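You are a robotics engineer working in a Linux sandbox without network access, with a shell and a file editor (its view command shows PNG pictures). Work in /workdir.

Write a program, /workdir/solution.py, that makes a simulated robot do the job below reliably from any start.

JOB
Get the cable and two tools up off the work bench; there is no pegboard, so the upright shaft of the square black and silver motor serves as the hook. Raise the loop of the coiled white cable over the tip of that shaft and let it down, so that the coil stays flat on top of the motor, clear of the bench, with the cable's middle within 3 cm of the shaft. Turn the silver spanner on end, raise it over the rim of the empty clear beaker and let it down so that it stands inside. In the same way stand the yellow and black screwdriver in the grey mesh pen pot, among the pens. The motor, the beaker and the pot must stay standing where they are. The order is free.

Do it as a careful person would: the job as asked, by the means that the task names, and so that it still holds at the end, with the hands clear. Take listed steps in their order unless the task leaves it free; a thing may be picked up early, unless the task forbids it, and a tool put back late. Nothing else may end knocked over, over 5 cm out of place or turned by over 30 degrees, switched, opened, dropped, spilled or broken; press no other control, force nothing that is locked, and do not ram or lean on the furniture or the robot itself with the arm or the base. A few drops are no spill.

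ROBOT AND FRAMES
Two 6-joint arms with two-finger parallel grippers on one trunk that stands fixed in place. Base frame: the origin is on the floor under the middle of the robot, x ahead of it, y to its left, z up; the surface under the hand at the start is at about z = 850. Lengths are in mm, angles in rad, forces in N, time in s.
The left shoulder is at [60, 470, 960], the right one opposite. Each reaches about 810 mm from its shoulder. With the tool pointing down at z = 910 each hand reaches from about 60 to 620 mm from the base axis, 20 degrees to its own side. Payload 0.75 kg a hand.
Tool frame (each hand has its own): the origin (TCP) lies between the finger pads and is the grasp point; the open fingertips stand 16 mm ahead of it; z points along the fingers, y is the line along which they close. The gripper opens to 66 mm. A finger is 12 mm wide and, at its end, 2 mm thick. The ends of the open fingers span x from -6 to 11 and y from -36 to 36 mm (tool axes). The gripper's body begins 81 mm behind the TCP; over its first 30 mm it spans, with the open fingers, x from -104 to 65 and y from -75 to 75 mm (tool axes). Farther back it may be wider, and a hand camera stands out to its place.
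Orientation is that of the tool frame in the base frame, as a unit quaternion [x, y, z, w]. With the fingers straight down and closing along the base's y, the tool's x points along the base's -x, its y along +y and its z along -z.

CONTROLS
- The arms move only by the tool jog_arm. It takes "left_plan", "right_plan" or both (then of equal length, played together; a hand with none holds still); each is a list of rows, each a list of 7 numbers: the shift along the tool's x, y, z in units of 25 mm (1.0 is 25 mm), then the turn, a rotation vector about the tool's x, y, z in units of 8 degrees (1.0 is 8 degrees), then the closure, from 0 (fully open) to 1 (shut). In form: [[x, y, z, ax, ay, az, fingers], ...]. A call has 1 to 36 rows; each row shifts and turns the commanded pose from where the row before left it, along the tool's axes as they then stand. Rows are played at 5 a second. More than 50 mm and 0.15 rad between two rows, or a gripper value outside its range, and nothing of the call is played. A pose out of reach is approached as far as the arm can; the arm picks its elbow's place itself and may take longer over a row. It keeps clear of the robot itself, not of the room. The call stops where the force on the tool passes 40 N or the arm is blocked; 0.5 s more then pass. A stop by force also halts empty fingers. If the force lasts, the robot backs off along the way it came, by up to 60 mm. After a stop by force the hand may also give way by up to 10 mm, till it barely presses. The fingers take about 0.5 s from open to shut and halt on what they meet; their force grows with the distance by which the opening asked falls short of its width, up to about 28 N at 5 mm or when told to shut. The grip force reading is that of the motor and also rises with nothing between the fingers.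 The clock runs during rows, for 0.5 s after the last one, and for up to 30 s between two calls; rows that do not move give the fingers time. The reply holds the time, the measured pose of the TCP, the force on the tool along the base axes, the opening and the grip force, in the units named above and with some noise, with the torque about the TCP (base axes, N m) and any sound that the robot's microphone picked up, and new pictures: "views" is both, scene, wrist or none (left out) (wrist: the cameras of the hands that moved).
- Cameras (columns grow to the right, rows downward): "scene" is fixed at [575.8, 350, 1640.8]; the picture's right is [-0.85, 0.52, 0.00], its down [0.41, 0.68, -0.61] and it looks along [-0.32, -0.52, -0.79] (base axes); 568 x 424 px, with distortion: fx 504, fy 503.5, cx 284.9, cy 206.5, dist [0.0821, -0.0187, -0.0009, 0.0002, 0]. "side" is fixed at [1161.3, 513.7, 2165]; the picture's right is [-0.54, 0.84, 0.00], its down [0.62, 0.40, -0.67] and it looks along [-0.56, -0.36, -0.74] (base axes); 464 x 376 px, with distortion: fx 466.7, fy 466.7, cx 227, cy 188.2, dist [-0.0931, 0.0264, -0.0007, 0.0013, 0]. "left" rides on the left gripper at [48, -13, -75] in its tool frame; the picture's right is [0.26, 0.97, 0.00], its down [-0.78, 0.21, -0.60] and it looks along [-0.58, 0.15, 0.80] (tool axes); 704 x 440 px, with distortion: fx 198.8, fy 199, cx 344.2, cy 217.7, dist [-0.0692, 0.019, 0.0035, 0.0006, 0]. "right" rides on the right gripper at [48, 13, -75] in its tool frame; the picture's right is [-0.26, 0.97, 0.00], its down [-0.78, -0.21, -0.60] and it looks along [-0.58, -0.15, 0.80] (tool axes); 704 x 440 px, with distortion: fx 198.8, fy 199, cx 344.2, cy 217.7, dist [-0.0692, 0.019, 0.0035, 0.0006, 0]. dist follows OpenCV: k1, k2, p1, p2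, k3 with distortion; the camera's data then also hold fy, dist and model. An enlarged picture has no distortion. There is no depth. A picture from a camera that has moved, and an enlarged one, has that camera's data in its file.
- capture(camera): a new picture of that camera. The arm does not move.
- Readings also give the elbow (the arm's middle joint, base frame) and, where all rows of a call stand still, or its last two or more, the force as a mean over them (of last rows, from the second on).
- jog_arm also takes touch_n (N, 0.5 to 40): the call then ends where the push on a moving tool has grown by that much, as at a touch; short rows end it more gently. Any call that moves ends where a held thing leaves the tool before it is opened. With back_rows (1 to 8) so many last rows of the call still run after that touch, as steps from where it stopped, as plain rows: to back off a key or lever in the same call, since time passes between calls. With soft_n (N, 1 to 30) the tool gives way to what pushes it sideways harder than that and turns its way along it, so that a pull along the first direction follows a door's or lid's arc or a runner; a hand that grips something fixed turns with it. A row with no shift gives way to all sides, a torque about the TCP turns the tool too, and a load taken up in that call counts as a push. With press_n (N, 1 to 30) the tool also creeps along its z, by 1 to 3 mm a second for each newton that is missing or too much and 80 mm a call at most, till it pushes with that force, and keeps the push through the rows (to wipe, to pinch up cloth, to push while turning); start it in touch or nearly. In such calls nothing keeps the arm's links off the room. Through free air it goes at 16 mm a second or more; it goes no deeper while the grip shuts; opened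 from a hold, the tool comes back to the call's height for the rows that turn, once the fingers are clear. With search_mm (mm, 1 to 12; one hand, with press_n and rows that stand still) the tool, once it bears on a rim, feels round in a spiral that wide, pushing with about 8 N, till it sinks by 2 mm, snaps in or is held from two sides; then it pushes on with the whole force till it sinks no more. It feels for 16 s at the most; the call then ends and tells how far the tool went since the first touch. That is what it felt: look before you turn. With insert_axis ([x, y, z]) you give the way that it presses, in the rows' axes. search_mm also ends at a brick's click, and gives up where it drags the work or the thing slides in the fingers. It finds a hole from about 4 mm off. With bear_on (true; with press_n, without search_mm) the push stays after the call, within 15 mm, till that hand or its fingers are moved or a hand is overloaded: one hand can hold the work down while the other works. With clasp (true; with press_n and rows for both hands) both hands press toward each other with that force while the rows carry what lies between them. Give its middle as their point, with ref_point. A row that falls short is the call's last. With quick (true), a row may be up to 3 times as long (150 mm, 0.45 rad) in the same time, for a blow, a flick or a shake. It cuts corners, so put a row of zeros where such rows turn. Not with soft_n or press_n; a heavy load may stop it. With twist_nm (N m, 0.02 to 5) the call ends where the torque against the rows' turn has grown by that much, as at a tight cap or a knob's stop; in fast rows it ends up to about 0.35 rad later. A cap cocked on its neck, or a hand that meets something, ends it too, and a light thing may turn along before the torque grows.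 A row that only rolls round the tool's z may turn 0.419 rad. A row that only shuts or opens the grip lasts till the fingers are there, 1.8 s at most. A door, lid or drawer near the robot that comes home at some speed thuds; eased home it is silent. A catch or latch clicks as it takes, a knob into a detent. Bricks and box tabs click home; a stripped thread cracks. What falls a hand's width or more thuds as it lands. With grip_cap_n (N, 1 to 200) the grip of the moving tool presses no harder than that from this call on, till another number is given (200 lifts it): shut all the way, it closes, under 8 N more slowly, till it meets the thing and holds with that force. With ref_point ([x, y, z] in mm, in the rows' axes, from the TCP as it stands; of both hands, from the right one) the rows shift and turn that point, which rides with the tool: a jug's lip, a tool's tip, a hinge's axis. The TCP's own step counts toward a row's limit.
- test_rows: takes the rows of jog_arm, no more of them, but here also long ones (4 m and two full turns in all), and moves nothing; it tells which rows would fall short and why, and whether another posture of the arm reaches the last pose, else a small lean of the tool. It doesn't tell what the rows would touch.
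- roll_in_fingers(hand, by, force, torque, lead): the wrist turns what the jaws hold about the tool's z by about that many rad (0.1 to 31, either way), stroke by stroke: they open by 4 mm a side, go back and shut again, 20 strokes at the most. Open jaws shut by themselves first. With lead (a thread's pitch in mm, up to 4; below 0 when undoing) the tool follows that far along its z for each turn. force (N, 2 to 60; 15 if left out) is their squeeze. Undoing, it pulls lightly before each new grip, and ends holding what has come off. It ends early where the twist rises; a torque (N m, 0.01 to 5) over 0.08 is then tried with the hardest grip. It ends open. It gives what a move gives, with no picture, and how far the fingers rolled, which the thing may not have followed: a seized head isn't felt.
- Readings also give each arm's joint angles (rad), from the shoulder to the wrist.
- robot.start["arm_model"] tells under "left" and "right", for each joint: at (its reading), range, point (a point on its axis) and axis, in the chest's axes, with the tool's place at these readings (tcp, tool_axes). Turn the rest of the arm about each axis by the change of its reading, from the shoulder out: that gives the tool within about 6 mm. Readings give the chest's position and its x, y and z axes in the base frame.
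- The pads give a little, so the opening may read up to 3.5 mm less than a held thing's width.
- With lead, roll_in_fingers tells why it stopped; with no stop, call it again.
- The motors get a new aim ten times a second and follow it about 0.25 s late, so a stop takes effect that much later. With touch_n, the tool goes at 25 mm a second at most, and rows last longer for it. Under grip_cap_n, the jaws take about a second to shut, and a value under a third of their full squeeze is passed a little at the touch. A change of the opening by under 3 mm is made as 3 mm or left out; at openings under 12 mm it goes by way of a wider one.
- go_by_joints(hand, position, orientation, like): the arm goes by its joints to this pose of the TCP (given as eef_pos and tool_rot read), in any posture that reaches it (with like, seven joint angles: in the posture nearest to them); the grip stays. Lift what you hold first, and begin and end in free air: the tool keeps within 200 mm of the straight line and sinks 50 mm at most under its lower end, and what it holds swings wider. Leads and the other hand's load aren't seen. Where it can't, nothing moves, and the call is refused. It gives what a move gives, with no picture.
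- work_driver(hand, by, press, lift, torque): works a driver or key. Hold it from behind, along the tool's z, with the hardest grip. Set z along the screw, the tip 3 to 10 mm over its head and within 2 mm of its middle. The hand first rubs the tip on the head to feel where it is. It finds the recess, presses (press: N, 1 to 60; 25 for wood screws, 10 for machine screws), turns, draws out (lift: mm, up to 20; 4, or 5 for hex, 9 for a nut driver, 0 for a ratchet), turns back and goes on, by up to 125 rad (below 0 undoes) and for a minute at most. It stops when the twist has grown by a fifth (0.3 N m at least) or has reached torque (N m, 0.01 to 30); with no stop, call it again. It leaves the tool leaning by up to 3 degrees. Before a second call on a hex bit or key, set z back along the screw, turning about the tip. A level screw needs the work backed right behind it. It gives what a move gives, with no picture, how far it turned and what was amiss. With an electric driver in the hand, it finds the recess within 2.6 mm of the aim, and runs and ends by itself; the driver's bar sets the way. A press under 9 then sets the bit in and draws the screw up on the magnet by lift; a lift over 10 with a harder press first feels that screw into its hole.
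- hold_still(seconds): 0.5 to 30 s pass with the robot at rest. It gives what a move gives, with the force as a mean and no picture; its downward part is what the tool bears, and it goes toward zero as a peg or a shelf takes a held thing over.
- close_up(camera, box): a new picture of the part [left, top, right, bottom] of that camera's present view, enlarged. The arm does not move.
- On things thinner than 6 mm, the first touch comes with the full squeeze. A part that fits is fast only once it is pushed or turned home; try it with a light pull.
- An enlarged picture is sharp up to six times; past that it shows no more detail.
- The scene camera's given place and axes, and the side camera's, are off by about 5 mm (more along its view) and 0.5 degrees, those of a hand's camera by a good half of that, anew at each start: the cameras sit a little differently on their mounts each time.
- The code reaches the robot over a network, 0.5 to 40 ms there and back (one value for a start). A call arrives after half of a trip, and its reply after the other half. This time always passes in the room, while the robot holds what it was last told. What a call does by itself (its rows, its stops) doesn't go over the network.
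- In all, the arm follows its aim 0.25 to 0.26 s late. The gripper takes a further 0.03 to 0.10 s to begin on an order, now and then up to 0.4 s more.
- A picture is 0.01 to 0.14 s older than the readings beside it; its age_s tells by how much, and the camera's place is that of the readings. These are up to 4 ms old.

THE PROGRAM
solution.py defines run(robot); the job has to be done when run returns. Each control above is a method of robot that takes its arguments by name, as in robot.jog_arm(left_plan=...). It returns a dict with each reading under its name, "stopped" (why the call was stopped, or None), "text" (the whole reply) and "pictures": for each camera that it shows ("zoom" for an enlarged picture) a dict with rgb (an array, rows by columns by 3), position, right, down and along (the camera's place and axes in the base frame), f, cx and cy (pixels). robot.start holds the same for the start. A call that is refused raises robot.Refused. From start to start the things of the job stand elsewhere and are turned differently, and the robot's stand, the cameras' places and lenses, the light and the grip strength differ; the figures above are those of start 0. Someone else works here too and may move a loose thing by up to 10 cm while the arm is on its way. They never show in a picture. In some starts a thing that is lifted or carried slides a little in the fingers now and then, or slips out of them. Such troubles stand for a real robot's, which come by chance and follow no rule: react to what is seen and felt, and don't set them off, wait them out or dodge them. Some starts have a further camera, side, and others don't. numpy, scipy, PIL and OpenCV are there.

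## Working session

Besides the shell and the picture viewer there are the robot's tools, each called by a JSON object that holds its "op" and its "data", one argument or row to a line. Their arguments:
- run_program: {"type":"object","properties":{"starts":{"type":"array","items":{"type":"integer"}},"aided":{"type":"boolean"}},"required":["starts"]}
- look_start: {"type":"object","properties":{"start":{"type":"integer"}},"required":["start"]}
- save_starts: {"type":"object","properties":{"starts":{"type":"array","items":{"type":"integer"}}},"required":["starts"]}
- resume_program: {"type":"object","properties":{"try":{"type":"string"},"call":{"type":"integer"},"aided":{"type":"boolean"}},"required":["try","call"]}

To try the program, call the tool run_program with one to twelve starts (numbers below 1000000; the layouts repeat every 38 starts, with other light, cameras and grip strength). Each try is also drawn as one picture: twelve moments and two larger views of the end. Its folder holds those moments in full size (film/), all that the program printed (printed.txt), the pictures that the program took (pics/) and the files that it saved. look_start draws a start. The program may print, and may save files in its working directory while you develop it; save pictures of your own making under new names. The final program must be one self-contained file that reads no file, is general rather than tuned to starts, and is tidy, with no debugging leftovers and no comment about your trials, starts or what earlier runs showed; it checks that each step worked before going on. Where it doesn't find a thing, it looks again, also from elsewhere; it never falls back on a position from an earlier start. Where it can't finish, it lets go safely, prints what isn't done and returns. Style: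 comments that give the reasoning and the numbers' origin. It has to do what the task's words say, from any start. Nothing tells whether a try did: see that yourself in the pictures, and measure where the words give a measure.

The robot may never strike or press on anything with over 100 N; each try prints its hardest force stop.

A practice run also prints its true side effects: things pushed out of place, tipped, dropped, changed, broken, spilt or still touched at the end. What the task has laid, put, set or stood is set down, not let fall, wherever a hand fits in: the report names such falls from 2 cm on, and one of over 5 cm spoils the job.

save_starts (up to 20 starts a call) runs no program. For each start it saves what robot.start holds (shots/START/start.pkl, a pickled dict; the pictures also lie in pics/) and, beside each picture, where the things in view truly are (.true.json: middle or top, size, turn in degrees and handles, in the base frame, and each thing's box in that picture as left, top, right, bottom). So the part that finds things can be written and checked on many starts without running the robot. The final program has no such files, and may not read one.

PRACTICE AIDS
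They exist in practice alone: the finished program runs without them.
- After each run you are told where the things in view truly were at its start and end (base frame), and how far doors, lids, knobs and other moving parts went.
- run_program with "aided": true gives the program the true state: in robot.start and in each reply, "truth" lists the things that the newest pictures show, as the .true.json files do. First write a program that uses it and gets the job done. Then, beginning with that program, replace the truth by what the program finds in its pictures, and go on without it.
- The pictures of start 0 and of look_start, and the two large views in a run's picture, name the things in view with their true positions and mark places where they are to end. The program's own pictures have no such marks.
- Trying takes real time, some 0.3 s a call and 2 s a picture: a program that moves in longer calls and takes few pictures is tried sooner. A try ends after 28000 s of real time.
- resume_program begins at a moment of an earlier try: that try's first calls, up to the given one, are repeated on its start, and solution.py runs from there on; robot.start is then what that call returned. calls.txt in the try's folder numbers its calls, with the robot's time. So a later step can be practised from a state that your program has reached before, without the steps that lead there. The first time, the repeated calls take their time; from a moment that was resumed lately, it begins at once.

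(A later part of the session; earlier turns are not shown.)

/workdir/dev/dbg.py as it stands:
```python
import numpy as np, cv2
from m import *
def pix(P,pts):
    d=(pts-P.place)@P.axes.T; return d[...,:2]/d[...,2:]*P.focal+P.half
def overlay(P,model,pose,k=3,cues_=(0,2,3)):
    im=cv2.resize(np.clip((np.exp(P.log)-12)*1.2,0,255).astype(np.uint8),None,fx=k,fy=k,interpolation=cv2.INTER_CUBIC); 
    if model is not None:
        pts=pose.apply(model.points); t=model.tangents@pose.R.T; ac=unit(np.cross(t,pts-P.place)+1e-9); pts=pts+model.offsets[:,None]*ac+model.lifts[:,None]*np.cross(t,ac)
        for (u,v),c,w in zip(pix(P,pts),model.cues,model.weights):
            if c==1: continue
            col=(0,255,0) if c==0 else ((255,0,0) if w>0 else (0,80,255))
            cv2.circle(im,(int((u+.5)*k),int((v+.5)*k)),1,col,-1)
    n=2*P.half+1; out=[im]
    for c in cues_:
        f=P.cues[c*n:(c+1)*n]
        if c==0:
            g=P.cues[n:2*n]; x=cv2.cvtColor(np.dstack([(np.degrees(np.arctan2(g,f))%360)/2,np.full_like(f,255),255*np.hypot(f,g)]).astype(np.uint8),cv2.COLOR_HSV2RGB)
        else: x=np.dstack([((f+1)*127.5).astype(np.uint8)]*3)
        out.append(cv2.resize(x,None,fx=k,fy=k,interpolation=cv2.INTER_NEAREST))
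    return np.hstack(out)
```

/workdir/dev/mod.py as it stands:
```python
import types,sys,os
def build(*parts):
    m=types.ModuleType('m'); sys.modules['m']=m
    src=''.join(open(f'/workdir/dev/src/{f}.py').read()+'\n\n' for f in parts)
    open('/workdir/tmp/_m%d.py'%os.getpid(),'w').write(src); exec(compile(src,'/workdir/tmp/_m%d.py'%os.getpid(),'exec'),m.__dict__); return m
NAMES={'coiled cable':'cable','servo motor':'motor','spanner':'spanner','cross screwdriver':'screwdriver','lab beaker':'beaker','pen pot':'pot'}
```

```bash
cd /workdir/dev; python lg.py 025_start138 0 400 l | grep -n "spanner" | cut -c1-150 | head -60; ls /workdir; ls /workdir/*/025_start138* | head -30
```

```text
24:     # locate spanner scene False 0.59 1.00 <300 -267 854 az-87 el0> spanner  TRUE [ 306 -260  854] 94
25:     # locate spanner side False 0.33 1.00 <314 -262 854 az-88 el0> spanner  TRUE [ 306 -260  854] 94
66:     # locate spanner scene False 0.57 1.00 <300 -267 854 az-87 el0> spanner  TRUE [ 306 -260  854] 94
67:     # locate spanner side False 0.32 1.00 <314 -262 854 az-88 el0> spanner  TRUE [ 306 -260  854] 94
118:     # locate spanner scene False 0.59 1.00 <300 -267 854 az-87 el0> spanner  TRUE [ 306 -260  854] 94
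119:     # locate spanner side False 0.33 1.00 <314 -262 854 az-88 el0> spanner  TRUE [ 306 -260  854] 94
207:     # locate spanner scene False 0.58 1.00 <299 -267 854 az-87 el0> spanner  TRUE [ 306 -260  854] 94
208:     # locate spanner side False 0.34 1.00 <312 -261 854 az-87 el0> spanner  TRUE [ 306 -260  854] 94
219:     # locate spanner scene False 0.57 1.00 <300 -264 854 az-86 el0> spanner  TRUE [ 306 -260  854] 94
220:     # locate spanner side False 0.52 1.00 <311 -258 854 az-86 el0> spanner  TRUE [ 306 -260  854] 94
238:     # locate spanner scene False 0.57 1.00 <300 -266 854 az-87 el0> spanner  TRUE [ 306 -260  854] 94
239:     # locate spanner side False 0.03 0.05 <320 -271 854 az-88 el0> spanner  TRUE [ 306 -260  854] 94
268:     # locate spanner scene False 0.57 1.00 <300 -267 854 az-87 el0> spanner  TRUE [ 306 -260  854] 94
269:     # locate spanner side False 0.33 1.00 <312 -262 854 az-87 el0> spanner  TRUE [ 306 -260  854] 94
298:     # locate spanner scene False 0.57 1.00 <300 -266 854 az-87 el0> spanner  TRUE [ 306 -260  854] 94
299:     # locate spanner side False 0.19 0.89 <325 -243 854 az-88 el0> spanner  TRUE [ 306 -260  854] 94
328:     # locate spanner scene False 0.56 1.00 <300 -267 854 az-87 el0> spanner  TRUE [ 306 -260  854] 94
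329:     # locate spanner side False 0.45 1.00 <312 -260 854 az-86 el0> spanner  TRUE [ 306 -260  854] 94
339:     # print Setback: the spanner is nowhere to be seen. 
361:     # locate spanner scene False 0.57 1.00 <299 -267 854 az-87 el0> spanner  TRUE [ 306 -260  854] 94
362:     # locate spanner side False 0.34 1.00 <312 -261 854 az-87 el0> spanner  TRUE [ 306 -260  854] 94
373:     # locate spanner scene False 0.56 1.00 <300 -264 854 az-86 el0> spanner  TRUE [ 306 -260  854] 94
374:     # locate spanner side False 0.52 1.00 <311 -257 854 az-86 el0> spanner  TRUE [ 306 -260  854] 94
393:     # locate spanner scene False 0.57 1.00 <300 -267 854 az-87 el0> spanner  TRUE [ 306 -260  854] 94
394:     # locate spanner side False 0.04 0.05 <330 -258 854 az-84 el0> spanner  TRUE [ 306 -260  854] 94
423:     # locate spanner scene False 0.58 1.00 <300 -267 854 az-87 el0> spanner  TRUE [ 306 -260  854] 94
424:     # locate spanner side False 0.33 1.00 <313 -261 854 az-87 el0> spanner  TRUE [ 306 -260  854] 94
453:     # locate spanner scene False 0.57 1.00 <300 -266 854 az-87 el0> spanner  TRUE [ 306 -260  854] 94
454:     # locate spanner side False 0.19 0.89 <324 -243 854 az-88 el0> spanner  TRUE [ 306 -260  854] 94
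483:     # locate spanner scene False 0.56 1.00 <300 -266 854 az-87 el0> spanner  TRUE [ 306 -260  854] 94
484:     # locate spanner side False 0.45 1.00 <312 -261 854 az-86 el0> spanner  TRUE [ 306 -260  854] 94
494:     # print Setback: the spanner is nowhere to be seen. 
516:     # locate spanner scene False 0.57 1.00 <299 -267 854 az-87 el0> spanner  TRUE [ 306 -260  854] 94
517:     # locate spanner side False 0.34 1.00 <312 -261 854 az-87 el0> spanner  TRUE [ 306 -260  854] 94
528:     # locate spanner scene False 0.57 1.00 <301 -266 854 az-88 el0> spanner  TRUE [ 306 -260  854] 94
529:     # locate spanner side False 0.52 1.00 <311 -259 854 az-86 el0> spanner  TRUE [ 306 -260  854] 94
548:     # locate spanner scene False 0.57 1.00 <300 -267 854 az-87 el0> spanner  TRUE [ 306 -260  854] 94
549:     # locate spanner side False 0.04 0.11 <314 -267 854 az-86 el0> spanner  TRUE [ 306 -260  854] 94
579:     # locate spanner scene False 0.57 1.00 <300 -267 854 az-87 el0> spanner  TRUE [ 306 -260  854] 94
580:     # locate spanner side False 0.33 1.00 <313 -261 854 az-87 el0> spanner  TRUE [ 306 -260  854] 94
610:     # locate spanner scene False 0.58 1.00 <300 -267 854 az-87 el0> spanner  TRUE [ 306 -260  854] 94
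611:     # locate spanner side False 0.16 0.68 <313 -260 854 az-85 el0> spanner  TRUE [ 306 -260  854] 94
640:     # locate spanner scene False 0.56 1.00 <300 -267 854 az-87 el0> spanner  TRUE [ 306 -260  854] 94
641:     # locate spanner side False 0.45 1.00 <312 -260 854 az-86 el0> spanner  TRUE [ 306 -260  854] 94
651:     # print Setback: the spanner is nowhere to be seen. 
673:     # locate spanner scene False 0.57 1.00 <299 -267 854 az-87 el0> spanner  TRUE [ 306 -260  854] 94
674:     # locate spanner side False 0.34 1.00 <312 -261 854 az-87 el0> spanner  TRUE [ 306 -260  854] 94
710:     # locate spanner scene False 0.56 1.00 <299 -267 854 az-87 el0> spanner  TRUE [ 306 -260  854] 94
711:     # locate spanner side False 0.00 0.00 <308 -261 854 az-87 el0> spanner  TRUE [ 306 -260  854] 94
788:     # locate spanner scene False 0.57 1.00 <299 -267 854 az-87 el0> spanner  TRUE [ 306 -260  854] 94
789:     # locate spanner side False 0.34 1.00 <312 -261 854 az-86 el0> spanner  TRUE [ 306 -260  854] 94
800:     # locate spanner scene False 0.57 1.00 <300 -264 854 az-85 el0> spanner  TRUE [ 306 -260  854] 94
801:     # locate spanner side False 0.50 1.00 <311 -259 854 az-86 el0> spanner  TRUE [ 306 -260  854] 94
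808:     # locate spanner scene False 0.57 1.00 <300 -266 854 az-87 el0> spanner  TRUE [ 306 -260  854] 94
809:     # locate spanner side False 0.05 0.08 <330 -248 854 az-85 el0> spanner  TRUE [ 306 -260  854] 94
823:     # locate spanner scene False 0.57 1.00 <300 -267 854 az-87 el0> spanner  TRUE [ 306 -260  854] 94
824:     # locate spanner side False 0.34 1.00 <313 -261 854 az-87 el0> spanner  TRUE [ 306 -260  854] 94
837:     # locate spanner scene False 0.56 1.00 <300 -266 854 az-87 el0> spanner  TRUE [ 306 -260  854] 94
838:     # locate spanner side False 0.23 0.92 <327 -243 854 az-90 el0> spanner  TRUE [ 306 -260  854] 94
851:     # locate spanner scene False 0.56 1.00 <300 -266 854 az-87 el0> spanner  TRUE [ 306 -260  854] 94
__pycache__
dev
pics
runs
shots
solution.py
start0
tmp
calls.txt
film
film.png
log.pkl
pics
printed.txt
solution.py
```

```bash
cd /workdir; ls runs/025_start138/pics | head -30; cat dev/evglob.py; cat dev/cases.py; cat dev/logger.py; cat dev/mk.sh
```

```text
000_left.json
000_left.png
000_right.json
000_right.png
000_scene.json
000_scene.png
000_side.json
000_side.png
004_scene.json
004_scene.png
005_side.json
005_side.png
006_zoom.json
006_zoom.png
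008_zoom.json
008_zoom.png
011_scene.json
011_scene.png
012_side.json
012_side.png
013_right.json
013_right.png
018_right.json
018_right.png
025_right.json
025_right.png
032_zoom.json
032_zoom.png
033_zoom.json
033_zoom.png
import os; os.environ['OPENBLAS_NUM_THREADS']='1'
import time,sys,multiprocessing as mp
from util import *
from mod import *
build('a_geom','b_see'); from m import *
cv2.setNumThreads(1)
def tpose(T,n):
    k=[k for k,v in NAMES.items() if v==n][0]
    if k not in T: return None
    t=T[k]; y=np.radians(t['yaw']); off={'cable':-21.5,'beaker':2}.get(n,0)
    if n=='pot': y=bearing(np.array(list(T['pens'])[0])-np.array(t['centre'])) if 'pens' in T else 0
    return lying(t['centre'][0]+off*np.cos(y),t['centre'][1]+off*np.sin(y),BENCH+REST.get(n,0),y+(np.pi if n=='spanner' else 0))
import copy
def features(P,M,pose):
    f=[]
    for k,mk in enumerate(M.marks):
        m=copy.copy(M); w=np.where(M.part==k,M.weights,0); m.weights=w/w[M.cues!=EDGE_ACROSS].sum(); f.append(P.score(m,pose.R,pose.p[None])[0])
    return np.array(f)
def one(a):
    s,cam,names=a; S=load(s); T=truth(s); t0=time.time()
    vis={NAMES.get(t['name']) for t in json.load(open(f'/workdir/shots/{s}/pics/000_{cam}.true.json'))['things']}
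    P=Patch(View(S['pictures'][cam]),np.array([410,-60,890.]),640); out={}
    for n in names:
        tp=tpose(T,n)
        C=search(P,MODELS[n],np.array([420,-70,BENCH+REST.get(n,0)]),(216,504),12)
        good=[c for c in C if tp is not None and np.linalg.norm(c[1].p-tp.p)<40]; bad=[c for c in C if not any(c is g for g in good)]
        feats=[(any(c is g for g in good[:1]),features(P,MODELS[n],c[1]),c[1].p) for c in good[:1]+bad]
        out[n]=(n in vis,good[0][0] if good else 0,bad[0][0] if bad else 0,(good[0][1].p-tp.p)[:2] if good else None,np.degrees(turn_between(tp.R,good[0][1].R)[2]) if good else 0,bad[0][1].p[:2] if bad else None,feats)
    return s,cam,out,time.time()-t0
if __name__=='__main__':
    names=sys.argv[1].split(','); cams=sys.argv[2].split(','); starts=eval(sys.argv[3])
    with mp.Pool(2) as p: R=p.map(one,[(s,c,names) for s in starts for c in cams])
    pickle.dump(R,open('/workdir/tmp/ev.pkl','wb'))
    print('time',np.mean([r[3] for r in R]))
    for n in names:
        for cam in cams:
            r=[(s,o[n]) for s,c,o,_ in R if c==cam and o[n][0]]
            g=np.array([o[1] for _,o in r]); b=np.array([o[2] for _,o in r]); e=np.array([o[3] for _,o in r if o[3] is not None])
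            per=np.degrees(MODELS[n].period) or 1; ye=np.array([(o[4]+per/2)%per-per/2 for _,o in r])
            print(n,cam,len(r),'true',np.percentile(g,[0,10,50,100]).round(2),'false',np.percentile(b,[50,90,100]).round(2),'err',np.linalg.norm(e,axis=1).mean().round(1),np.linalg.norm(e,axis=1).max().round(1),'yaw',np.median(ye).round(1),np.sort(np.abs(ye))[-3:].round())
            al=np.array([o[3]@level(np.radians(truth(s)[[k for k,v in NAMES.items() if v==n][0]]['yaw']))[:2] for s,o in r if o[3] is not None]); print('   along bias',al.mean().round(1),al.std().round(1))
            print('   weak:',[(s,round(o[1],2),round(o[2],2),o[5].round().astype(int).tolist()) for s,o in r if o[1]<o[2]+0.08])
import os; os.environ['OPENBLAS_NUM_THREADS']='1'
from lg import *
from mod import *
build('a_geom','b_see','c_arm','d_plan','e_job'); from m import *
import m as M_
from dbg import *
import glob
cv2.setNumThreads(1)
def P_(w): return Pose(w['p'],w['R'])
def V_(d):
    if d is None: return None
    v=View.__new__(View); v.__dict__.update(d); v.rgb=cv2.imdecode(d['rgb'],cv2.IMREAD_COLOR); v.clear=cv2.imdecode(d['clear'],0); return v
def Pa_(d,plain=False,centre=None,radius=None):
    p=Patch(V_(d['view']),d['centre'] if centre is None else centre,radius or d['radius'],None if plain else V_(d['earlier'])); p.place=d['place']; return p
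def notes(run,kind):
    f=f'/workdir/tmp/notes_{run}.pkl'
    if not os.path.exists(f):
        out=[]; T={}
        for e in pickle.load(open(f'/workdir/runs/{run}/log.pkl','rb')):
            if 'R' in e:
                n=e['n']
                for t in e['R'].get('truth',[]):
                    if t['name'] in NAMES and 'centre' in t: T[NAMES[t['name']]]=dict(t,n=n)
                if 'left_gripper_width' in e['R']: W={s:(e['R'][s+'_gripper_width'],np.array(e['R'][s+'_eef_pos']),np.array(e['R'][s+'_tool_rot'])) for s in('left','right')}
            elif e['words'][0]!='locate': out.append(dict(run=run,n=n,w=e['words'],T=dict(T),W=W))
        pickle.dump(out,open(f,'wb'))
    return [c for c in pickle.load(open(f,'rb')) if c['w'][0]==kind]
def runs(pat): return sorted((r.split('/')[-2] for p in pat.split(',') for r in glob.glob(f'/workdir/runs/{p}*/log.pkl')),key=lambda r:(r[:3],int(r.split('start')[1])))
def true_mid(c,name): return np.array(c['T'][name]['centre'])
def true_axis(c,name):
    t=c['T'][name]
    if name=='screwdriver': return unit(np.array(t['centre'])-t['handles'][0])


import pickle as _pickle, time as _time, traceback as _tb
_SCENE_ONLY=False
_LOG=[]
_Patch=Patch
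class Patch(_Patch):
    def __init__(s,view,centre,radius,earlier=None):
        _Patch.__init__(s,view,centre,radius,earlier); s.src=(view,centre.copy(),radius,earlier)
def _view(v):
    if v is None: return None
    if not hasattr(v,'packed'): v.packed=dict(vars(v),rgb=cv2.imencode('.png',v.rgb)[1],clear=cv2.imencode('.png',v.clear)[1])
    return v.packed
def _plain(w):
    if isinstance(w,Patch): return dict(view=_view(w.src[0]),centre=w.src[1],radius=w.src[2],earlier=_view(w.src[3]),place=w.place.copy())
    if isinstance(w,Pose): return dict(p=w.p.copy(),R=w.R.copy())
    if isinstance(w,(list,tuple)): return [_plain(x) for x in w]
    return w
def note(*words): _LOG.append(dict(name='note',words=_plain(words)))
class _Logged:
    def __init__(s,robot):
        s.r=robot; s.n=0; s.start=dict(robot.start); s.Refused=robot.Refused
        s.keep('start',{},robot.start)
        if _SCENE_ONLY: s.start['pictures']={k:v for k,v in s.start['pictures'].items() if k!='side'}
        s.start.pop('truth',None)
    def keep(s,name,kw,R):
        d={k:v for k,v in R.items() if k not in('pictures',)}
        d['pictures']={c:{k:(v if k!='rgb' else cv2.imencode('.png',v)[1]) for k,v in p.items()} for c,p in R['pictures'].items()}
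        _LOG.append(dict(n=s.n,name=name,kw=kw,R=d,wall=_time.time()))
    def __getattr__(s,name):
        def f(**kw):
            R=getattr(s.r,name)(**kw); s.n+=1; s.keep(name,kw,R); return R
        return f
_print=print
def print(*a): note('print',*a); _print(*a)
def run(robot):
    try: Job(_Logged(robot)).do()
    except Exception: print(_tb.format_exc())
    finally: _pickle.dump(_LOG,open('log.pkl','wb'))
#!/bin/bash
# usage: mk.sh [log|scene|final]
cd /workdir/dev
python - "$1" <<'PY'
import sys,re
s='\n\n'.join(open(f'src/{f}.py').read() for f in 'a_geom b_see c_arm d_plan e_job'.split())
if sys.argv[1]=='final': s=re.sub(r'^ *(def )?note\(.*\n','',s,flags=re.M)
else:
    s=s.replace('print(f"Setback: {trouble}.")','print(f"Setback: {trouble}." if isinstance(trouble,Setback) else _tb.format_exc())')
    s+=open('logger.py').read()
    if sys.argv[1]=='scene': s=s.replace('\n_SCENE_ONLY=False','\n_SCENE_ONLY=True')
open('../solution.py','w').write(s)
PY
python -m py_compile ../solution.py && wc -l ../solution.py
```

```bash
cd /workdir/dev; cat src/a_geom*; cat src/c_arm*
```

```text
"""Lay the coiled cable over the motor's shaft, stand the spanner in the beaker and the screwdriver in the pen pot.

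The cameras give no depth, but each thing has a known shape and rests on the bench, so it is found by sliding a model
of that shape over the pictures. The fixed cameras are off by about 5 mm and the arms' readings by some millimetres and
degrees, which is more than a grip allows. So every fine move is made relative to what is seen or felt:
  - the fingers are aimed by the hand's own camera,
  - a carried thing is aimed by finding it and its target in the same picture,
  - heights come from touch: the hand creeps down with a light push until it rests.
Each step is checked. One that fails raises Setback; what is held is then put back and the thing is tried afresh.

Lengths are in mm and angles in rad, in the base frame unless said otherwise.
"""
import itertools
from dataclasses import dataclass

import cv2
import numpy as np
from scipy.spatial import ConvexHull
from scipy.spatial.transform import Rotation

# ----------------------------------------------------------------------------------------------------------------------
# Geometry of the things and of the robot
# ----------------------------------------------------------------------------------------------------------------------

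BENCH = 850.0  # height of the bench top, as the task gives it
UP = np.array([0.0, 0.0, 1.0])

# Measured sizes of the things. A lying thing has its origin in its middle (the cable: in the middle of its coil) and
# its x toward the cable's plugs, the spanner's ring or the screwdriver's tip. A standing thing has it under its axis.
RING_R, RING_TUBE = 30.0, 5.5  # radius of the coil, and half the thickness of its windings
RING_TO_MIDDLE = 21.5  # the plugs stick out on one side, which puts the cable's middle this far from the coil's
MOTOR_H, SHAFT_H = 70.0, 94.0  # top of the motor's body and tip of its shaft, above the bench
RIM_H, FLOOR = 96.0, 4.0  # rim and inner floor of the beaker and of the pot, which agree within 2 mm
LENGTH = {"spanner": 172.0, "screwdriver": 204.0}
REST = {"cable": 6.0, "spanner": 4.0, "screwdriver": 15.0}  # height of the origin above what the thing lies on
TARGET = {"cable": "motor", "spanner": "beaker", "screwdriver": "pot"}


def unit(v):
    return v / np.linalg.norm(v, axis=-1, keepdims=True)


def level(angle):
    """The level unit vector with this bearing."""
    return np.array([np.cos(angle), np.sin(angle), 0.0])


def bearing(v):
    return np.arctan2(v[1], v[0])


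def rot_y(a):
    c, s = np.cos(a), np.sin(a)
    return np.array([[c, 0, s], [0, 1, 0], [-s, 0, c]])


def rot_z(a):
    c, s = np.cos(a), np.sin(a)
    return np.array([[c, -s, 0], [s, c, 0], [0, 0, 1]])


def turn(vector):
    return Rotation.from_rotvec(vector).as_matrix()


def turn_between(a, b):
    """The rotation vector that takes orientation a to b."""
    return Rotation.from_matrix(b @ a.T).as_rotvec()


def flat_distance(a, b):
    return np.linalg.norm((a - b)[:2])


@dataclass
class Pose:
    """A place p and an orientation R. In a @ b, b is given in the frame of a."""
    p: np.ndarray
    R: np.ndarray

    def __matmul__(self, other):
        return Pose(self.p + self.R @ other.p, self.R @ other.R)

    def inverse(self):
        return Pose(-self.R.T @ self.p, self.R.T)

    def apply(self, points):
        return self.p + np.asarray(points, float) @ self.R.T

    def shifted(self, by):
        return Pose(self.p + by, self.R)

    def toward(self, other, t):
        return Pose(self.p + t * (other.p - self.p), turn(t * turn_between(self.R, other.R)) @ self.R)


def stride(a, b):
    """Length of a move. A radian counts as 240 mm, so that a 35 mm row stays under jog_arm's limit of 0.15 rad."""
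    return max(np.linalg.norm(b.p - a.p), 240 * np.linalg.norm(turn_between(a.R, b.R))) + 1e-6


def long_end(name, held):
    """Which end of a tool (+1 or -1 along its x) goes down. `held` is the tool's pose in the hand's frame.

    The screwdriver goes in tip first; the spanner with the end that is farther from the fingers.
    """
    return 1 if name == "screwdriver" or held.R[:, 0] @ held.p > 0 else -1


def tool_ends(name, held):
    """The end that goes down and the one that stays up, in the tool's own frame."""
    return np.outer((1, -1), (long_end(name, held) * LENGTH[name] / 2, 0, 0))


def pivoted(name, held, droop, swing=0.0):
    """`held` after the tool's long end has sunk by `droop` and swung aside by `swing` between the pads.

    The fingertips, 16 mm ahead of the TCP, stand on the bench at the grip, so the hinge is REST short of them.
    """
    hinge = np.array([0, 0, 16 - REST[name]])
    R = rot_z(swing) @ rot_y(-np.sign(long_end(name, held) * held.R[0, 0]) * droop)
    return Pose(hinge - R @ hinge, R) @ held


def pen_rods():
    """The three pens, fanned out against the pot's rim. A pen swings at a touch, so its 5 mm radius is padded."""
    return [(15.5 * level(a) + FLOOR * UP, 41 * level(a) + 144 * UP, 14) for a in np.radians([0, 120, 240])]


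# What the arms must keep clear of, as cylinders (one end, other end, radius) round the measured shapes.
# A tool that stands in its pot may lean any way, so all the room that it could take up is kept free.
BODY = {
    "cable": [((0, 0, -6), (0, 0, 8), 35), ((35, 12, 0), (88, 12, 0), 7), ((35, -12, 0), (88, -12, 0), 7)],
    "spanner": [((-87, 0, 0), (87, 0, 0), 6), ((-73, 0, -3), (-73, 0, 4), 15), ((77, 0, -3), (77, 0, 5), 11)],
    "screwdriver": [((-102, 0, 0), (6, 0, 0), 17), ((6, 0, 0), (102, 0, 0), 3)],
    "motor": [((0, 0, 0), (0, 0, MOTOR_H), 38), ((0, 0, 0), (0, 0, SHAFT_H), 4)],
    "beaker": [((0, 0, 0), (0, 0, 95), 38)],
    "pot": [((0, 0, 0), (0, 0, 98), 41)] + pen_rods(),
    "stood tool": [((0, 0, 95), (0, 0, 195), 70)],
}


def rods(name, pose):
    return [(pose.apply(a), pose.apply(b), r) for a, b, r in BODY[name]]


def rod_distance(points, rod):
    """Distance of each point from a cylinder, below zero inside it."""
    a, b, radius = rod
    length = np.linalg.norm(b - a)
    offset = points - (a + b) / 2
    along = offset @ ((b - a) / length)
    radial = np.sqrt(np.maximum((offset ** 2).sum(-1) - along ** 2, 0)) - radius
    axial = np.abs(along) - length / 2
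    return np.hypot(np.maximum(radial, 0), np.maximum(axial, 0)) + np.minimum(np.maximum(radial, axial), 0)


def carried_balls(name):
    """A carried thing as balls (x, y, z, radius) in its own frame. The cable's last four are its plugs."""
    if name == "cable":
        ring = [(*RING_R * level(a), RING_TUBE) for a in np.arange(12) * np.pi / 6]
        return np.array(ring + [(x, y, 0, 6) for x in (58, 80) for y in (-13, 13)])
    half = LENGTH[name] / 2
    return np.array([(x, 0, 0, (17 if x < 11 else 3) if name == "screwdriver" else 10)
                     for x in np.linspace(-half + 10, half - 4, 12)])


# Link lengths and joint ranges from the robot's arm_model. The elbow is offset, which kinks the upper arm. The ranges
# are drawn in a little, and at the elbow and the wrist's bend further, to stay away from the singular straight poses.
UPPER_ARM, FOREARM, HAND, KINK = 305.9, 300.0, 199.7, 0.1974
JOINT_LOW = np.array([-3.05, -1.81, 0.55, -3.05, 0.2, -3.05])
JOINT_HIGH = np.array([3.05, 1.22, 2.75, 3.05, 2.19, 3.05])


def forward(shoulder, q):
    """The pose of the TCP and the place of the elbow at these six joint angles."""
    heading = rot_z(q[0])
    elbow = shoulder + UPPER_ARM * (heading @ rot_y(q[1] + KINK))[:, 2]
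    forearm = heading @ rot_y(q[1] + q[2])
    R = forearm @ rot_z(q[3]) @ rot_y(q[4]) @ rot_z(q[5])
    return Pose(elbow + FOREARM * forearm[:, 2] + HAND * R[:, 2], R), elbow


def inverse(shoulder, pose):
    """The joint angles for a pose of the TCP, elbow up. The three wrist axes meet in a point, so it is closed form."""
    w = pose.p - HAND * pose.R[:, 2] - shoulder
    bend = np.arccos(np.clip((w @ w - UPPER_ARM ** 2 - FOREARM ** 2) / (2 * UPPER_ARM * FOREARM), -1, 1))
    lift = (np.arctan2(np.hypot(w[0], w[1]), w[2]) - KINK
            - np.arctan2(FOREARM * np.sin(bend), UPPER_ARM + FOREARM * np.cos(bend)))
    M = (rot_z(bearing(w)) @ rot_y(lift + bend + KINK)).T @ pose.R
    return np.array([bearing(w), lift, bend + KINK, np.arctan2(M[1, 2], M[0, 2]),
                     np.arccos(np.clip(M[2, 2], -1, 1)), np.arctan2(M[2, 1], -M[2, 0])])


def joint_room(q):
    """How far the tightest joint is from the end of its range; below zero if the pose is out of reach."""
    return min((q - JOINT_LOW).min(), (JOINT_HIGH - q).min())


def pointing(heading, lean=0.0, flipped=False):
    """Orientation with the fingers down, leaning toward `heading` and closing across it."""
    return rot_z(heading) @ rot_y(np.pi - lean) @ rot_z(np.pi * flipped)


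def hand_blocks(side, opening):
    """The hand as blocks of eight corners in the tool frame, from the task's figures and the hand's outline.

    In order: two blocks for each finger, the rail that they run on, the camera, the long side of the body, the wrist.
    A block spans two rectangles, each given as (least x, greatest x, least y, greatest y, z).
    """
    def block(*ends):
        return np.array([[x, y, end[4]] for end in ends for x in end[:2] for y in end[2:4]], float)

    blocks = []
    for sign in (1, -1):
        tip, root = sign * (opening / 2 + np.array([[0, 2], [0, 21]]))
        blocks += [block((-5, 7, *tip, 16), (-29, 31, *root, -50)),
                   block((-29, 31, *root, -50), (-24, 26, *root, -81))]
    y = 13 if side == "right" else -13
    return blocks + [block((-27, 27, -75, 75, -81), (-27, 27, -75, 75, -106)),
                     block((46, 65, y - 9, y + 9, -73), (27, 65, y - 9, y + 9, -95)),
                     block((-104, -60, -22, 22, -88), (-104, -25, -22, 22, -132)),
                     block((-25, 25, -30, 30, -106), (-25, 25, -30, 30, -220))]


def fill(block, spacing=16):
    """Points throughout a block, so close together that not even a pen's padded rod passes between them."""
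    corners = block.reshape(2, 2, 2, 3)
    weights = []
    for direction in range(3):
        edge = np.linalg.norm(np.diff(corners, axis=direction), axis=-1).max()
        t = np.linspace(0, 1, int(edge / spacing) + 2)
        weights.append(np.stack([1 - t, t], 1))
    return np.einsum("ai,bj,ck,ijkx->abcx", *weights, corners).reshape(-1, 3)
# ----------------------------------------------------------------------------------------------------------------------
# Moving an arm
# ----------------------------------------------------------------------------------------------------------------------

class Setback(Exception):
    """A step did not work out."""


OPEN = 66.0  # the gripper's full opening
OVERSHOOT = 28.0  # sinking this far past the aim is more than sag and sighting explain: nothing is underneath
# Speeds, in mm to a row; rows are played at 5 a second.
FREE_SPEED, CARRY_SPEED, NEAR_SPEED, EASE_SPEED = 35.0, 22.0, 18.0, 6.0


class Arm:
    """One arm, moved by poses in the base frame.

    `pose` is the reading plus `offset`, the correction that the latest sight or touch gave for this posture.
    `aim` is the commanded pose, from which the next rows count.
    """

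    def __init__(self, robot, side):
        self.robot, self.side = robot, side
        sign = 1 if side == "left" else -1
        start = robot.start
        self.shoulder = np.array(start["chest position"]) + start["arm_model"][side]["point"][1]
        # Parked, the hand is drawn in beside the trunk, high above the things and out of the cameras' way.
        self.parked = Pose(np.array([190.0, 300 * sign, BENCH + 280]), pointing(-0.9 * sign))
        self.offset = np.zeros(3)
        self.closure = 0.0
        self.shapes = {}
        self.read(start)
        self.aim = self.pose

    def read(self, reply):
        self.pose = Pose(reply[self.side + "_eef_pos"] + self.offset,
                         Rotation.from_quat(reply[self.side + "_tool_rot"]).as_matrix())
        self.opening = reply[self.side + "_gripper_width"]

    def correct(self, by):
        """Note that the hand is `by` away from where it was thought to be. Over 60 mm in all is not believed."""
        by = np.clip(self.offset + by, -60, 60) - self.offset
        self.offset, self.shoulder = self.offset + by, self.shoulder + by
        self.pose, self.aim = self.pose.shifted(by), self.aim.shifted(by)

    def joints(self, pose):
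        return inverse(self.shoulder, pose)

    def slack(self, pose):
        return joint_room(self.joints(pose))

    def shape(self, opening):
        """Points that fill the fingers, and points that fill the rest of the hand, in the tool frame."""
        key = round(opening / 4)
        if key not in self.shapes:
            blocks = [fill(block) for block in hand_blocks(self.side, 4 * key)]
            self.shapes[key] = np.concatenate(blocks[:4]), np.concatenate(blocks[4:])
        return self.shapes[key]

    def solids(self):
        """The hand's blocks and the arm's two links (70 mm thick), where they are now."""
        elbow = forward(self.shoulder, self.joints(self.pose))[1]
        wrist = self.pose.apply((0, 0, -HAND))
        cube = 35 * np.array(list(itertools.product((-1, 1), repeat=3)))
        links = [np.concatenate([elbow + cube, end + cube]) for end in (self.shoulder, wrist)]
        return [self.pose.apply(fill(block)) for block in hand_blocks(self.side, self.opening)] + links

    def holds(self):
        return self.closure == 1 and self.opening > 1

    def play(self, poses, closures=None, **options):
        """Go through these poses, one to a row. Any stop, such as by force or for a lost load, is a setback."""
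        rows, last = [], self.aim
        for pose, closure in zip(poses, closures or [self.closure] * len(poses)):
            step = last.inverse() @ pose
            twist = np.degrees(turn_between(np.eye(3), step.R))
            rows.append([*(step.p / 25).tolist(), *(twist / 8).tolist(), closure])  # jog_arm's units
            last = pose
        self.closure = rows[-1][6]
        for first in range(0, len(rows), 36):
            reply = self.robot.jog_arm(**{self.side + "_plan": rows[first:first + 36]}, views="none", **options)
            self.read(reply)
            if reply["stopped"]:
                self.aim = self.pose
                raise Setback(f"the {self.side} arm was {reply['stopped']}")
        # The place counts on from the reading, so that each move makes up for the sag that the one before has left.
        self.aim = Pose(self.pose.p, last.R)

    def glide(self, poses, speed):
        """Follow a path, easing in and out so that a held thing is not shaken loose. `speed` is the top speed."""
        sag = self.aim.R @ self.pose.R.T
        poses = [self.aim] + [Pose(pose.p, sag @ pose.R) for pose in poses]
        lengths = np.cumsum([0] + [stride(a, b) for a, b in zip(poses, poses[1:])])
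        count = int(1.5 * lengths[-1] / speed) + 1  # the cubic below peaks at 1.5 times its mean speed
        t = np.arange(1, count + 1) / count
        places = np.interp((3 * t ** 2 - 2 * t ** 3) * lengths[-1], lengths, np.arange(len(poses)))
        first = np.minimum(places.astype(int), len(poses) - 2)
        self.play([poses[i].toward(poses[i + 1], s - i) for i, s in zip(first, places)])

    def settle(self, pose):
        """The soft joints stop short, so ask again until the hand is there. Heights are left to touch."""
        for _ in range(3):
            if flat_distance(pose.p, self.pose.p) < 2.5 and abs(pose.p[2] - self.pose.p[2]) < 8:
                break
            self.glide([pose], NEAR_SPEED)

    def move(self, pose):
        self.glide([pose], NEAR_SPEED)
        self.settle(pose)

    def release(self, opening):
        """Open the fingers. The rise takes off the push of the set-down, or the hand would drop as it lets go."""
        self.play([self.aim.shifted(lift * UP) for lift in (5, 10, 15)], [1 - opening / OPEN] * 3)

    def press(self, rows, closure, slope=UP):
        """Creep down against `slope`. With friction on top, 3 N is still too little to tip or harm anything."""
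        self.play([self.aim] * rows, [closure] * rows, press_n=3, insert_axis=(-unit(slope) @ self.aim.R).tolist())

    def shut(self):
        """Close the fingers with their tips kept on the bench. A stop by force halts them, so then ask once more."""
        try:
            self.press(6, 1.0)
        except Setback:
            self.play([self.aim] * 5, [1.0] * 5)

    def lower(self, pose, slope=UP, overshoot=OVERSHOOT):
        """Creep down toward `pose` until something bears the hand, and return how far above `pose` that was.

        Friction hides a light touch in the force reading, so resting is told by the hand's not sinking any more.
        Through free air it makes 1.5 mm a row or more, and under 0.2 mm it is at rest. Between the strokes it is
        brought back onto its line while there is still room for that.
        """
        for stroke in range(12):
            height = self.pose.p[2]
            rows = int(np.clip((height - pose.p[2]) / 1.5 + 4, 6, 16))
            self.press(rows, self.closure, slope)
            short = self.pose.p[2] - pose.p[2]
            if (stroke and height - self.pose.p[2] < 0.2 * rows) or short < -overshoot:
                break
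            on_line = pose.shifted(short * slope)
            if short > 20 and flat_distance(self.pose.p, on_line.p) > 4:
                self.glide([on_line], NEAR_SPEED)
        return short
```

```bash
cd /workdir/dev; cat src/d_plan*
```

```text
# ----------------------------------------------------------------------------------------------------------------------
# Planning. Options are ranked by a cost, in which 1 is a slight drawback and 5 a serious one.
# ----------------------------------------------------------------------------------------------------------------------

CLUTTER_TOP = BENCH + 80  # the trays, balls and instruments round the work area are not modelled; they end below this
ABOVE_ALL = BENCH + 160  # clears the pens, which are the tallest things at the start
SAFE_GAP = 8.0  # about the error of a sighted hand: less than this may touch
GOOD_GAP = 30.0  # allows for the hand's body, 100 mm from the fingers, being 6 degrees off as well
WIDE_GAP = 50.0  # allows for an arm on its way, which is not sighted and trails its command
GRIP_OPENING = {"cable": 34.0, "spanner": 42.0, "screwdriver": 62.0}  # the part's width and 12 to 15 mm to each side
LET_GO = {"cable": 20.0, "spanner": 40.0, "screwdriver": 64.0}  # one finger is between the cable and the shaft
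# Where along a tool to grip it, with the cost. Far from the end that goes down, the hand stays well above the rim and
# the pens. But the spanner's shank flares beyond -42 and +48, where the pads meet it in a point and it swivels.
GRIP_SPOTS = {"spanner": {40: 0, -30: 0.7, 30: 0.7, -22: 2, 48: 3}, "screwdriver": {-70: 0, -58: 0.5, -46: 2}}
# How far a thing is let down: from 24 mm above the shaft's tip, 38 mm above the rim, or 18 mm above the pens.
HOVER = {"cable": 48.0, "spanner": 130.0, "screwdriver": 158.0}


class Room:
    """What one arm has to keep clear of: the things (but those named in `without`), the trunk and the other arm."""

    def __init__(self, things, stood, arms, arm, without=()):
        self.arm, self.things = arm, things
        self.rods = [rod for name, pose in things.items() if name not in without for rod in rods(name, pose)]
        self.rods += [rod for name in stood for rod in rods("stood tool", things[name])]
        self.rods.append((np.zeros(3), 2000 * UP, 40))
        for other in arms:
            self.rods.append((other.shoulder - 130 * UP, other.shoulder + 40 * UP, 85))
            if other is not arm:
                tool = other.pose
                wrist = tool.apply((0, 0, -HAND))
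                elbow = forward(other.shoulder, other.joints(tool))[1]
                self.rods += [(tool.apply((0, 0, 16)), tool.apply((0, 0, -81)), 70),
                              (tool.apply((-15, 0, -75)), tool.apply((-15, 0, -135)), 110),
                              (tool.p, wrist, 50), (wrist, elbow, 50), (elbow, other.shoulder, 50)]
        self.bounds = [(np.minimum(a, b) - r, np.maximum(a, b) + r) for a, b, r in self.rods]
        # The work area: the bench between the robot and the things of the job.
        corners = [pose.p[:2] for pose in things.values()] + [other.shoulder[:2] for other in arms]
        self.sides = ConvexHull(corners + [(-100, 0)]).equations

    def over_clutter(self, points):
        """Gap to whatever may stand outside the work area, which takes in 45 mm round the middles of the things.

        It is only a guess that something is there, so this never falls below SAFE_GAP and forbids nothing.
        """
        inside = 45 - (points[:, :2] @ self.sides[:, :2].T + self.sides[:, 2]).max(1)
        return np.maximum(np.maximum(inside, points[:, 2] - CLUTTER_TOP), SAFE_GAP).min()

    def limbs(self, tool, opening):
        """Points in the fingers, in the hand's body and along the forearm, with the hand at `tool`."""
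        fingers, body = (tool.apply(points) for points in self.arm.shape(opening))
        elbow = forward(self.arm.shoulder, self.arm.joints(tool))[1]
        return fingers, body, np.linspace(tool.apply((0, 0, -HAND)), elbow, 8)

    def ball_gap(self, points, radii):
        """The least gap, up to WIDE_GAP, of balls with radii up to 35 mm."""
        low, high = points.min(0) - 35 - WIDE_GAP, points.max(0) + 35 + WIDE_GAP
        near = [rod for rod, (a, b) in zip(self.rods, self.bounds) if (a < high).all() and (b > low).all()]
        return min([WIDE_GAP] + [(rod_distance(points, rod) - radii).min() for rod in near])

    def gaps(self, tool, opening, load=None):
        """The gap of arm and load to the known things, and that of the hand's body to the bench and its clutter."""
        fingers, body, forearm = self.limbs(tool, opening)
        to_things = min(self.ball_gap(np.concatenate([fingers, body]), 0), self.ball_gap(forearm, 35))
        if load is not None:
            to_things = min(to_things, self.ball_gap(tool.apply(load[:, :3]), load[:, 3]))
        return np.array([to_things, min(body[:, 2].min() - BENCH, self.over_clutter(body))])

    def way(self, goal, opening, load=None, swayed=None):
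        """A free path to `goal`. `load` is what is carried, `swayed` all that it would cover if it pivoted.

        A straight line in joint angles never leaves the joints' ranges. It is arched upward at the shoulder by various
        amounts, with the wrist turning early or late. The path wins that is shortest, with each stretch weighted by
        how near it comes to things and how low it hangs.
        """
        arm = self.arm
        swayed = np.array([(0.0, 0, 16, 0)]) if swayed is None else swayed  # of an empty hand, the fingertips
        # A path that begins or ends in a tight place must not get tighter on the way.
        least = min(SAFE_GAP, min(self.gaps(pose, opening, load).min() for pose in (arm.pose, goal)) - 3)
        q0, q1 = arm.joints(arm.pose), arm.joints(goal)
        t = np.linspace(0, 1, int(np.abs(q1 - q0).max() / 0.07) + 8)[1:-1]  # 0.07 rad move the hand some 30 mm
        best, limit = None, np.inf
        for arch, wrist_lead in itertools.product((0, 0.1, 0.2, 0.35, 0.5, 0.7), (0, 0.9, -0.9)):
            path = q0 + np.outer(t, q1 - q0)
            path[:, 1] -= arch * np.sin(np.pi * t) ** 0.6
            path[:, 3:] += np.outer(wrist_lead * t * (1 - t), (q1 - q0)[3:])
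            poses = [forward(arm.shoulder, q)[0] for q in path] + [goal]
            cost = 0
            for before, pose in zip([arm.pose] + poses, poses):
                gap, balls = self.gaps(pose, opening, load).min(), pose.apply(swayed[:, :3])
                risk = (2 * ((WIDE_GAP - min(gap, self.ball_gap(balls, swayed[:, 3]) + 10)) / 20) ** 3
                        + (max(ABOVE_ALL - balls[:, 2].min(), 0) / 40) ** 2)
                cost += np.inf if gap < least else (0.5 + risk) * stride(before, pose)
                if cost >= limit:
                    break
            else:
                best, limit = poses, cost
        if best is None:
            raise Setback("there is no free way for the arm")
        return best

    def clear_share(self, tool, camera, points):
        """The share of the points that a camera at this place sees past the arm, with the hand at `tool`."""
        fingers, body, forearm = self.limbs(tool, 20)
        solid = np.concatenate([fingers, body, forearm]) - camera
        radii = np.repeat([5, 12, 40], [len(fingers), len(body), len(forearm)])[:, None]
        along = solid @ unit(points - camera).T
        aside = (solid ** 2).sum(1)[:, None] - along ** 2
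        hidden = ((aside < radii ** 2) & (along < np.linalg.norm(points - camera, axis=1))).any(0)
        return 1 - hidden.mean()


LEAST_SLACK = 0.06  # what each joint must have left at a waypoint, since the command lies beyond the sagging arm


def raised(arm, pose, most):
    """`pose`, lifted by `most` or as far as the arm reaches."""
    for lift in np.arange(most, 0, -10.0):
        if arm.slack(pose.shifted(lift * UP)) > LEAST_SLACK:
            return pose.shifted(lift * UP)
    return pose


def lookout(arm, R, spot):
    """A pose with orientation R, above the other things if it can be, whose fingers point at `spot`."""
    for height, inward in itertools.product((ABOVE_ALL, ABOVE_ALL - 30, ABOVE_ALL - 60), range(0, 81, 20)):
        back = (height - spot[2]) / -R[2, 2] + 16
        pose = Pose(spot - back * R[:, 2] + inward * unit((arm.shoulder - spot) * (1, 1, 0)), R)
        if arm.slack(pose) > LEAST_SLACK:
            return pose
    raise Setback("the hand cannot get a view of it")


def shortfall(*gaps):
    """Cost of the tightest of these pairs of gaps: nothing from GOOD_GAP on, 5 at SAFE_GAP, forbidden at a touch."""
    least = np.min(gaps, 0)
    if least.min() < 0:
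        return np.inf
    return ((np.maximum(GOOD_GAP - least, 0) / 10) ** 2 + np.maximum(SAFE_GAP - least, 0)).sum()


def strain(arm, poses):
    """Cost of working near the end of a joint's range, where too little is left for corrections."""
    slack = min(arm.slack(pose) for pose in poses)
    return np.inf if slack < 0.02 else 30 * max(0.4 - slack, 0) ** 2 + 100 * max(0.16 - slack, 0)


def grasps(name):
    """The (cost, pose) of the ways to grip a thing, in its own frame, each with the lower fingertip on the bench.

    Upright fingers grip best. Leaning them extends the reach, and rolling them moves the hand away from a neighbour.
    """
    half = GRIP_OPENING[name] / 2 + 2
    tips = np.array([(x, y, 16) for x in (-5, 7) for y in (-half, half)])

    def grasp(spot, heading, lean, flipped, roll=0.0):
        R = turn(roll * level(heading)) @ pointing(heading, lean, flipped)
        depth = (REST[name] + (tips @ R[2]).min() - R[2, 0]) / R[2, 2]
        return Pose(spot - R @ (1, 0, depth), R)  # the middle of the pads is 1 mm along the tool's x

    if name == "cable":
        # The coil is pinched by its wall, so that it stays round and open. Best is 0.9 rad to either side of the point
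        # opposite the plugs: nearer to the weight than there, yet clear of the plugs.
        angles, leans = np.radians(np.arange(60, 301, 20)), np.radians([0, 12, 24, 32, 38])
        for angle, side, lean in itertools.product(angles, (1, -1), leans):
            cost = 2 * lean + 0.8 * (abs(angle - np.pi) - 0.9) ** 2
            yield cost, grasp(RING_R * level(angle), angle + side * np.pi / 2, lean, False)
        return
    # Rolled fingers meet the handle's edges instead of its flats and hold less firmly, so they are a last resort.
    # A flipped hand has its camera toward the long end of the tool, and so sees most of it.
    rolls = np.radians([0, 10, -10, 18, -18] if name == "screwdriver" else [0])
    leans = np.radians([-20, -10, 0, 10, 20, 30])
    for (spot, cost), roll, lean, flipped in itertools.product(GRIP_SPOTS[name].items(), rolls, leans, (True, False)):
        cost += 4 * abs(lean) + 3 * bool(roll) + 4 * abs(roll) + 0.7 * (not flipped)
        yield cost, grasp(np.array([spot, 0, 0]), np.pi * (spot > 0), lean, flipped, roll)


def in_hand(name, grip):
    """The thing's pose in the hand's frame. The screwdriver lies nose down, between its thick handle and its tip."""
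    return grip.inverse() @ Pose(-3.5 * UP, rot_y(0.08)) if name == "screwdriver" else grip.inverse()


def load_balls(name, held):
    balls = carried_balls(name)
    return np.column_stack([held.apply(balls[:, :3]), balls[:, 3]])


@dataclass
class Placing:
    """The hand's poses for putting a thing in its place: above it, down, eased off once open, and away."""
    cost: float
    above: Pose
    down: Pose
    eased: Pose
    away: Pose

    @property
    def slope(self):
        """The way up from `down`, scaled to a rise of 1."""
        step = self.above.p - self.down.p
        return step / step[2]


def stances(name, heading, target):
    """How a tool may be stood by a hand that points along `heading`: (cost, bearing of its lean, lean, tip, way up).

    It is stood already leaning, so that once let go it only tips the last bit onto the rim, in a known direction.
    """
    if name == "spanner":
        # It leans away from the hand, so that it falls out of the open fingers.
        for cost, lean in ((0, 12), (0.5, 18)):
            yield cost, heading, np.radians(lean), -3 * level(heading), UP
        return
    # The screwdriver is top heavy: with its tip in the middle it would lean so far as to topple out. So the tip goes to
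    # the far wall, beside the foot of one pen, and the handle leans into the gap next to another. It enters aslant, to
    # pass inside the rim, and preferably leans against a finger, which then eases it onto the rim.
    for pen, side in itertools.product((0, 120, 240), (1, -1)):
        toward = bearing(target.R[:, 0]) + np.radians(pen + 35 * side)
        foot = -25 * level(toward) + 12 * side * level(toward + np.pi / 2)
        yield 6 * np.cos(toward - heading) ** 2, toward, np.radians(20), foot, UP + 0.2 * level(toward)


def placings(name, held, target):
    """The ways of putting a thing that sits at `held` in the hand onto or into `target`."""
    headings = np.radians(np.arange(0, 360, 15))
    if name == "cable":
        for yaw in headings:
            flat = rot_z(yaw) @ (np.eye(3) if held.R[2, 2] < 0 else np.diag([1.0, -1, -1]))
            to_coil = unit((flat @ held.R.T @ held.p) * (1, 1, 0))
            # The shaft goes 8 mm off the coil's middle toward the plugs, which brings the cable's middle to 14 mm from
            # it and the weight over the motor, and 2 mm away from the finger that is inside the coil.
            coil = Pose(target.p + (MOTOR_H + REST[name]) * UP - 8 * level(yaw) - 2 * to_coil, flat)
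            down = coil @ held.inverse()
            yield Placing(0, down.shifted(HOVER[name] * UP), down, down, down.shifted(40 * UP))
        return
    tip, top = pivoted(name, held, 0.04).apply(tool_ends(name, held))  # the pads give a little under the tool's weight
    along = unit(tip - top)
    across = unit(np.cross((0, 0, 1), along))
    frame = np.stack([along, across, np.cross(along, across)])
    for heading in headings:
        for cost, toward, lean, foot, slope in stances(name, heading, target):
            way = -np.cos(lean) * UP - np.sin(lean) * level(toward)
            side = unit(np.cross(level(heading), way))
            R = np.stack([way, side, np.cross(way, side)], 1) @ frame
            down = Pose(target.p + FLOOR * UP + foot - R @ tip, R)
            # The open fingers follow the screwdriver as it tips by some 10 degrees more, then draw straight back.
            eased = down.shifted(22 * (name == "screwdriver") * level(toward))
            away = eased.shifted(-40 * R[:, 2] + 10 * UP)
            yield Placing(cost, down.shifted(HOVER[name] * slope), down, eased, away)


def best_placing(room, eyes, name, held, target, start, habit=0.15, limit=np.inf, shun=()):
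    """The cheapest placing that costs less than `limit`, or None.

    `eyes` are the places of the fixed cameras. Turning the wrist away from `start` costs `habit` for each radian, and
    orientations near those in `shun` are avoided. The quickly reckoned costs come first, to rule out most options.
    """
    arm, options = room.arm, []
    q0 = arm.joints(start)
    for placing in placings(name, held, target):
        q = arm.joints(placing.above)
        if joint_room(q) > 0.02:
            placing.cost += strain(arm, [placing.above, placing.down, placing.away]) + habit * np.abs(q - q0)[3:].sum()
            placing.cost += 20 * sum(np.linalg.norm(turn_between(R, placing.above.R)) < 0.45 for R in shun)
            options.append(placing)
    load = load_balls(name, held)
    mouth = target.apply([(*32 * level(a)[:2], 85) for a in np.arange(8) * np.pi / 4])
    best = None
    for placing in sorted(options, key=lambda option: option.cost):
        if placing.cost >= limit:
            break
        if name == "cable":
            # The plugs overhang the motor. They must not hang over a thing that the hand has yet to get at.
            plugs = placing.down.apply(load[-4:, :3])
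            under = plugs * (1, 1, 0) + (BENCH + 10) * UP
            others = [rod for other, pose in room.things.items() if other not in ("cable", "motor")
                      for rod in rods(other, pose)]
            crowding = min([np.inf] + [rod_distance(under, rod).min() for rod in others])
            placing.cost += (max(80 - crowding, 0) / 30) ** 2
            # The fingers are meant to come near the motor, so their gap is taken from above it.
            placing.cost += shortfall(room.gaps(placing.above, LET_GO[name]) + 12,
                                      (crowding, room.over_clutter(plugs) + SAFE_GAP))
        else:
            # By the time it draws back the hand's place is well known, so less room will do for that.
            retreat = [room.gaps(pose, LET_GO[name]) + 10 for pose in (placing.eased, placing.away)]
            placing.cost += shortfall(room.gaps(placing.down, LET_GO[name]), *retreat)
        if placing.cost >= limit:
            continue
        # One camera at least has to see both the thing and its target past the arm, and a tool's droop from the side.
        wanted = placing.above.apply(load[:, :3]), mouth
        shares = [min(room.clear_share(placing.above, eye, points) for points in wanted) for eye in eyes]
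        placing.cost += 8 * (1 - max(shares)) ** 2 + 2 * (1 - min(shares)) ** 2
        if name in LENGTH:
            sideways = np.abs(unit(np.array(eyes) - placing.above.p) @ placing.above.R[:, 1])
            placing.cost += 10 * max(0.3 - (shares * sideways).max(), 0)
        if placing.cost < limit:
            best, limit = placing, placing.cost
    return best


def best_grasp(rooms, eyes, name, thing, target, tried, habit=0.0):
    """The arm and grip for which picking and placing together cost least, so that no regrip is needed.

    A grip costs more each time that it was `tried`, and `habit` for each radian that the hand has to turn for it.
    """
    options = []
    for room in rooms:
        for cost, grip in grasps(name):
            tool = thing @ grip
            cost += strain(room.arm, [tool, tool.shifted(60 * UP)])
            cost += sum(side == room.arm.side and np.allclose(grip.R, old.R) for side, old in tried)
            options.append((cost + habit * np.linalg.norm(turn_between(room.arm.pose.R, tool.R)), room, grip))
    best, limit = None, np.inf
    for cost, room, grip in sorted(options, key=lambda option: option[0]):
        if cost >= limit:
            break
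        tool = thing @ grip
        cost += shortfall(*(room.gaps(tool.shifted(lift * UP), GRIP_OPENING[name]) for lift in (0, 35, 70, 105)))
        if cost >= limit:
            continue
        placing = best_placing(room, eyes, name, in_hand(name, grip), target, tool, limit=limit - cost)
        if placing:
            best, limit = (room.arm, grip), cost + placing.cost
    if best is None:
        raise Setback("no hand can take it from where it lies")
    return best
```

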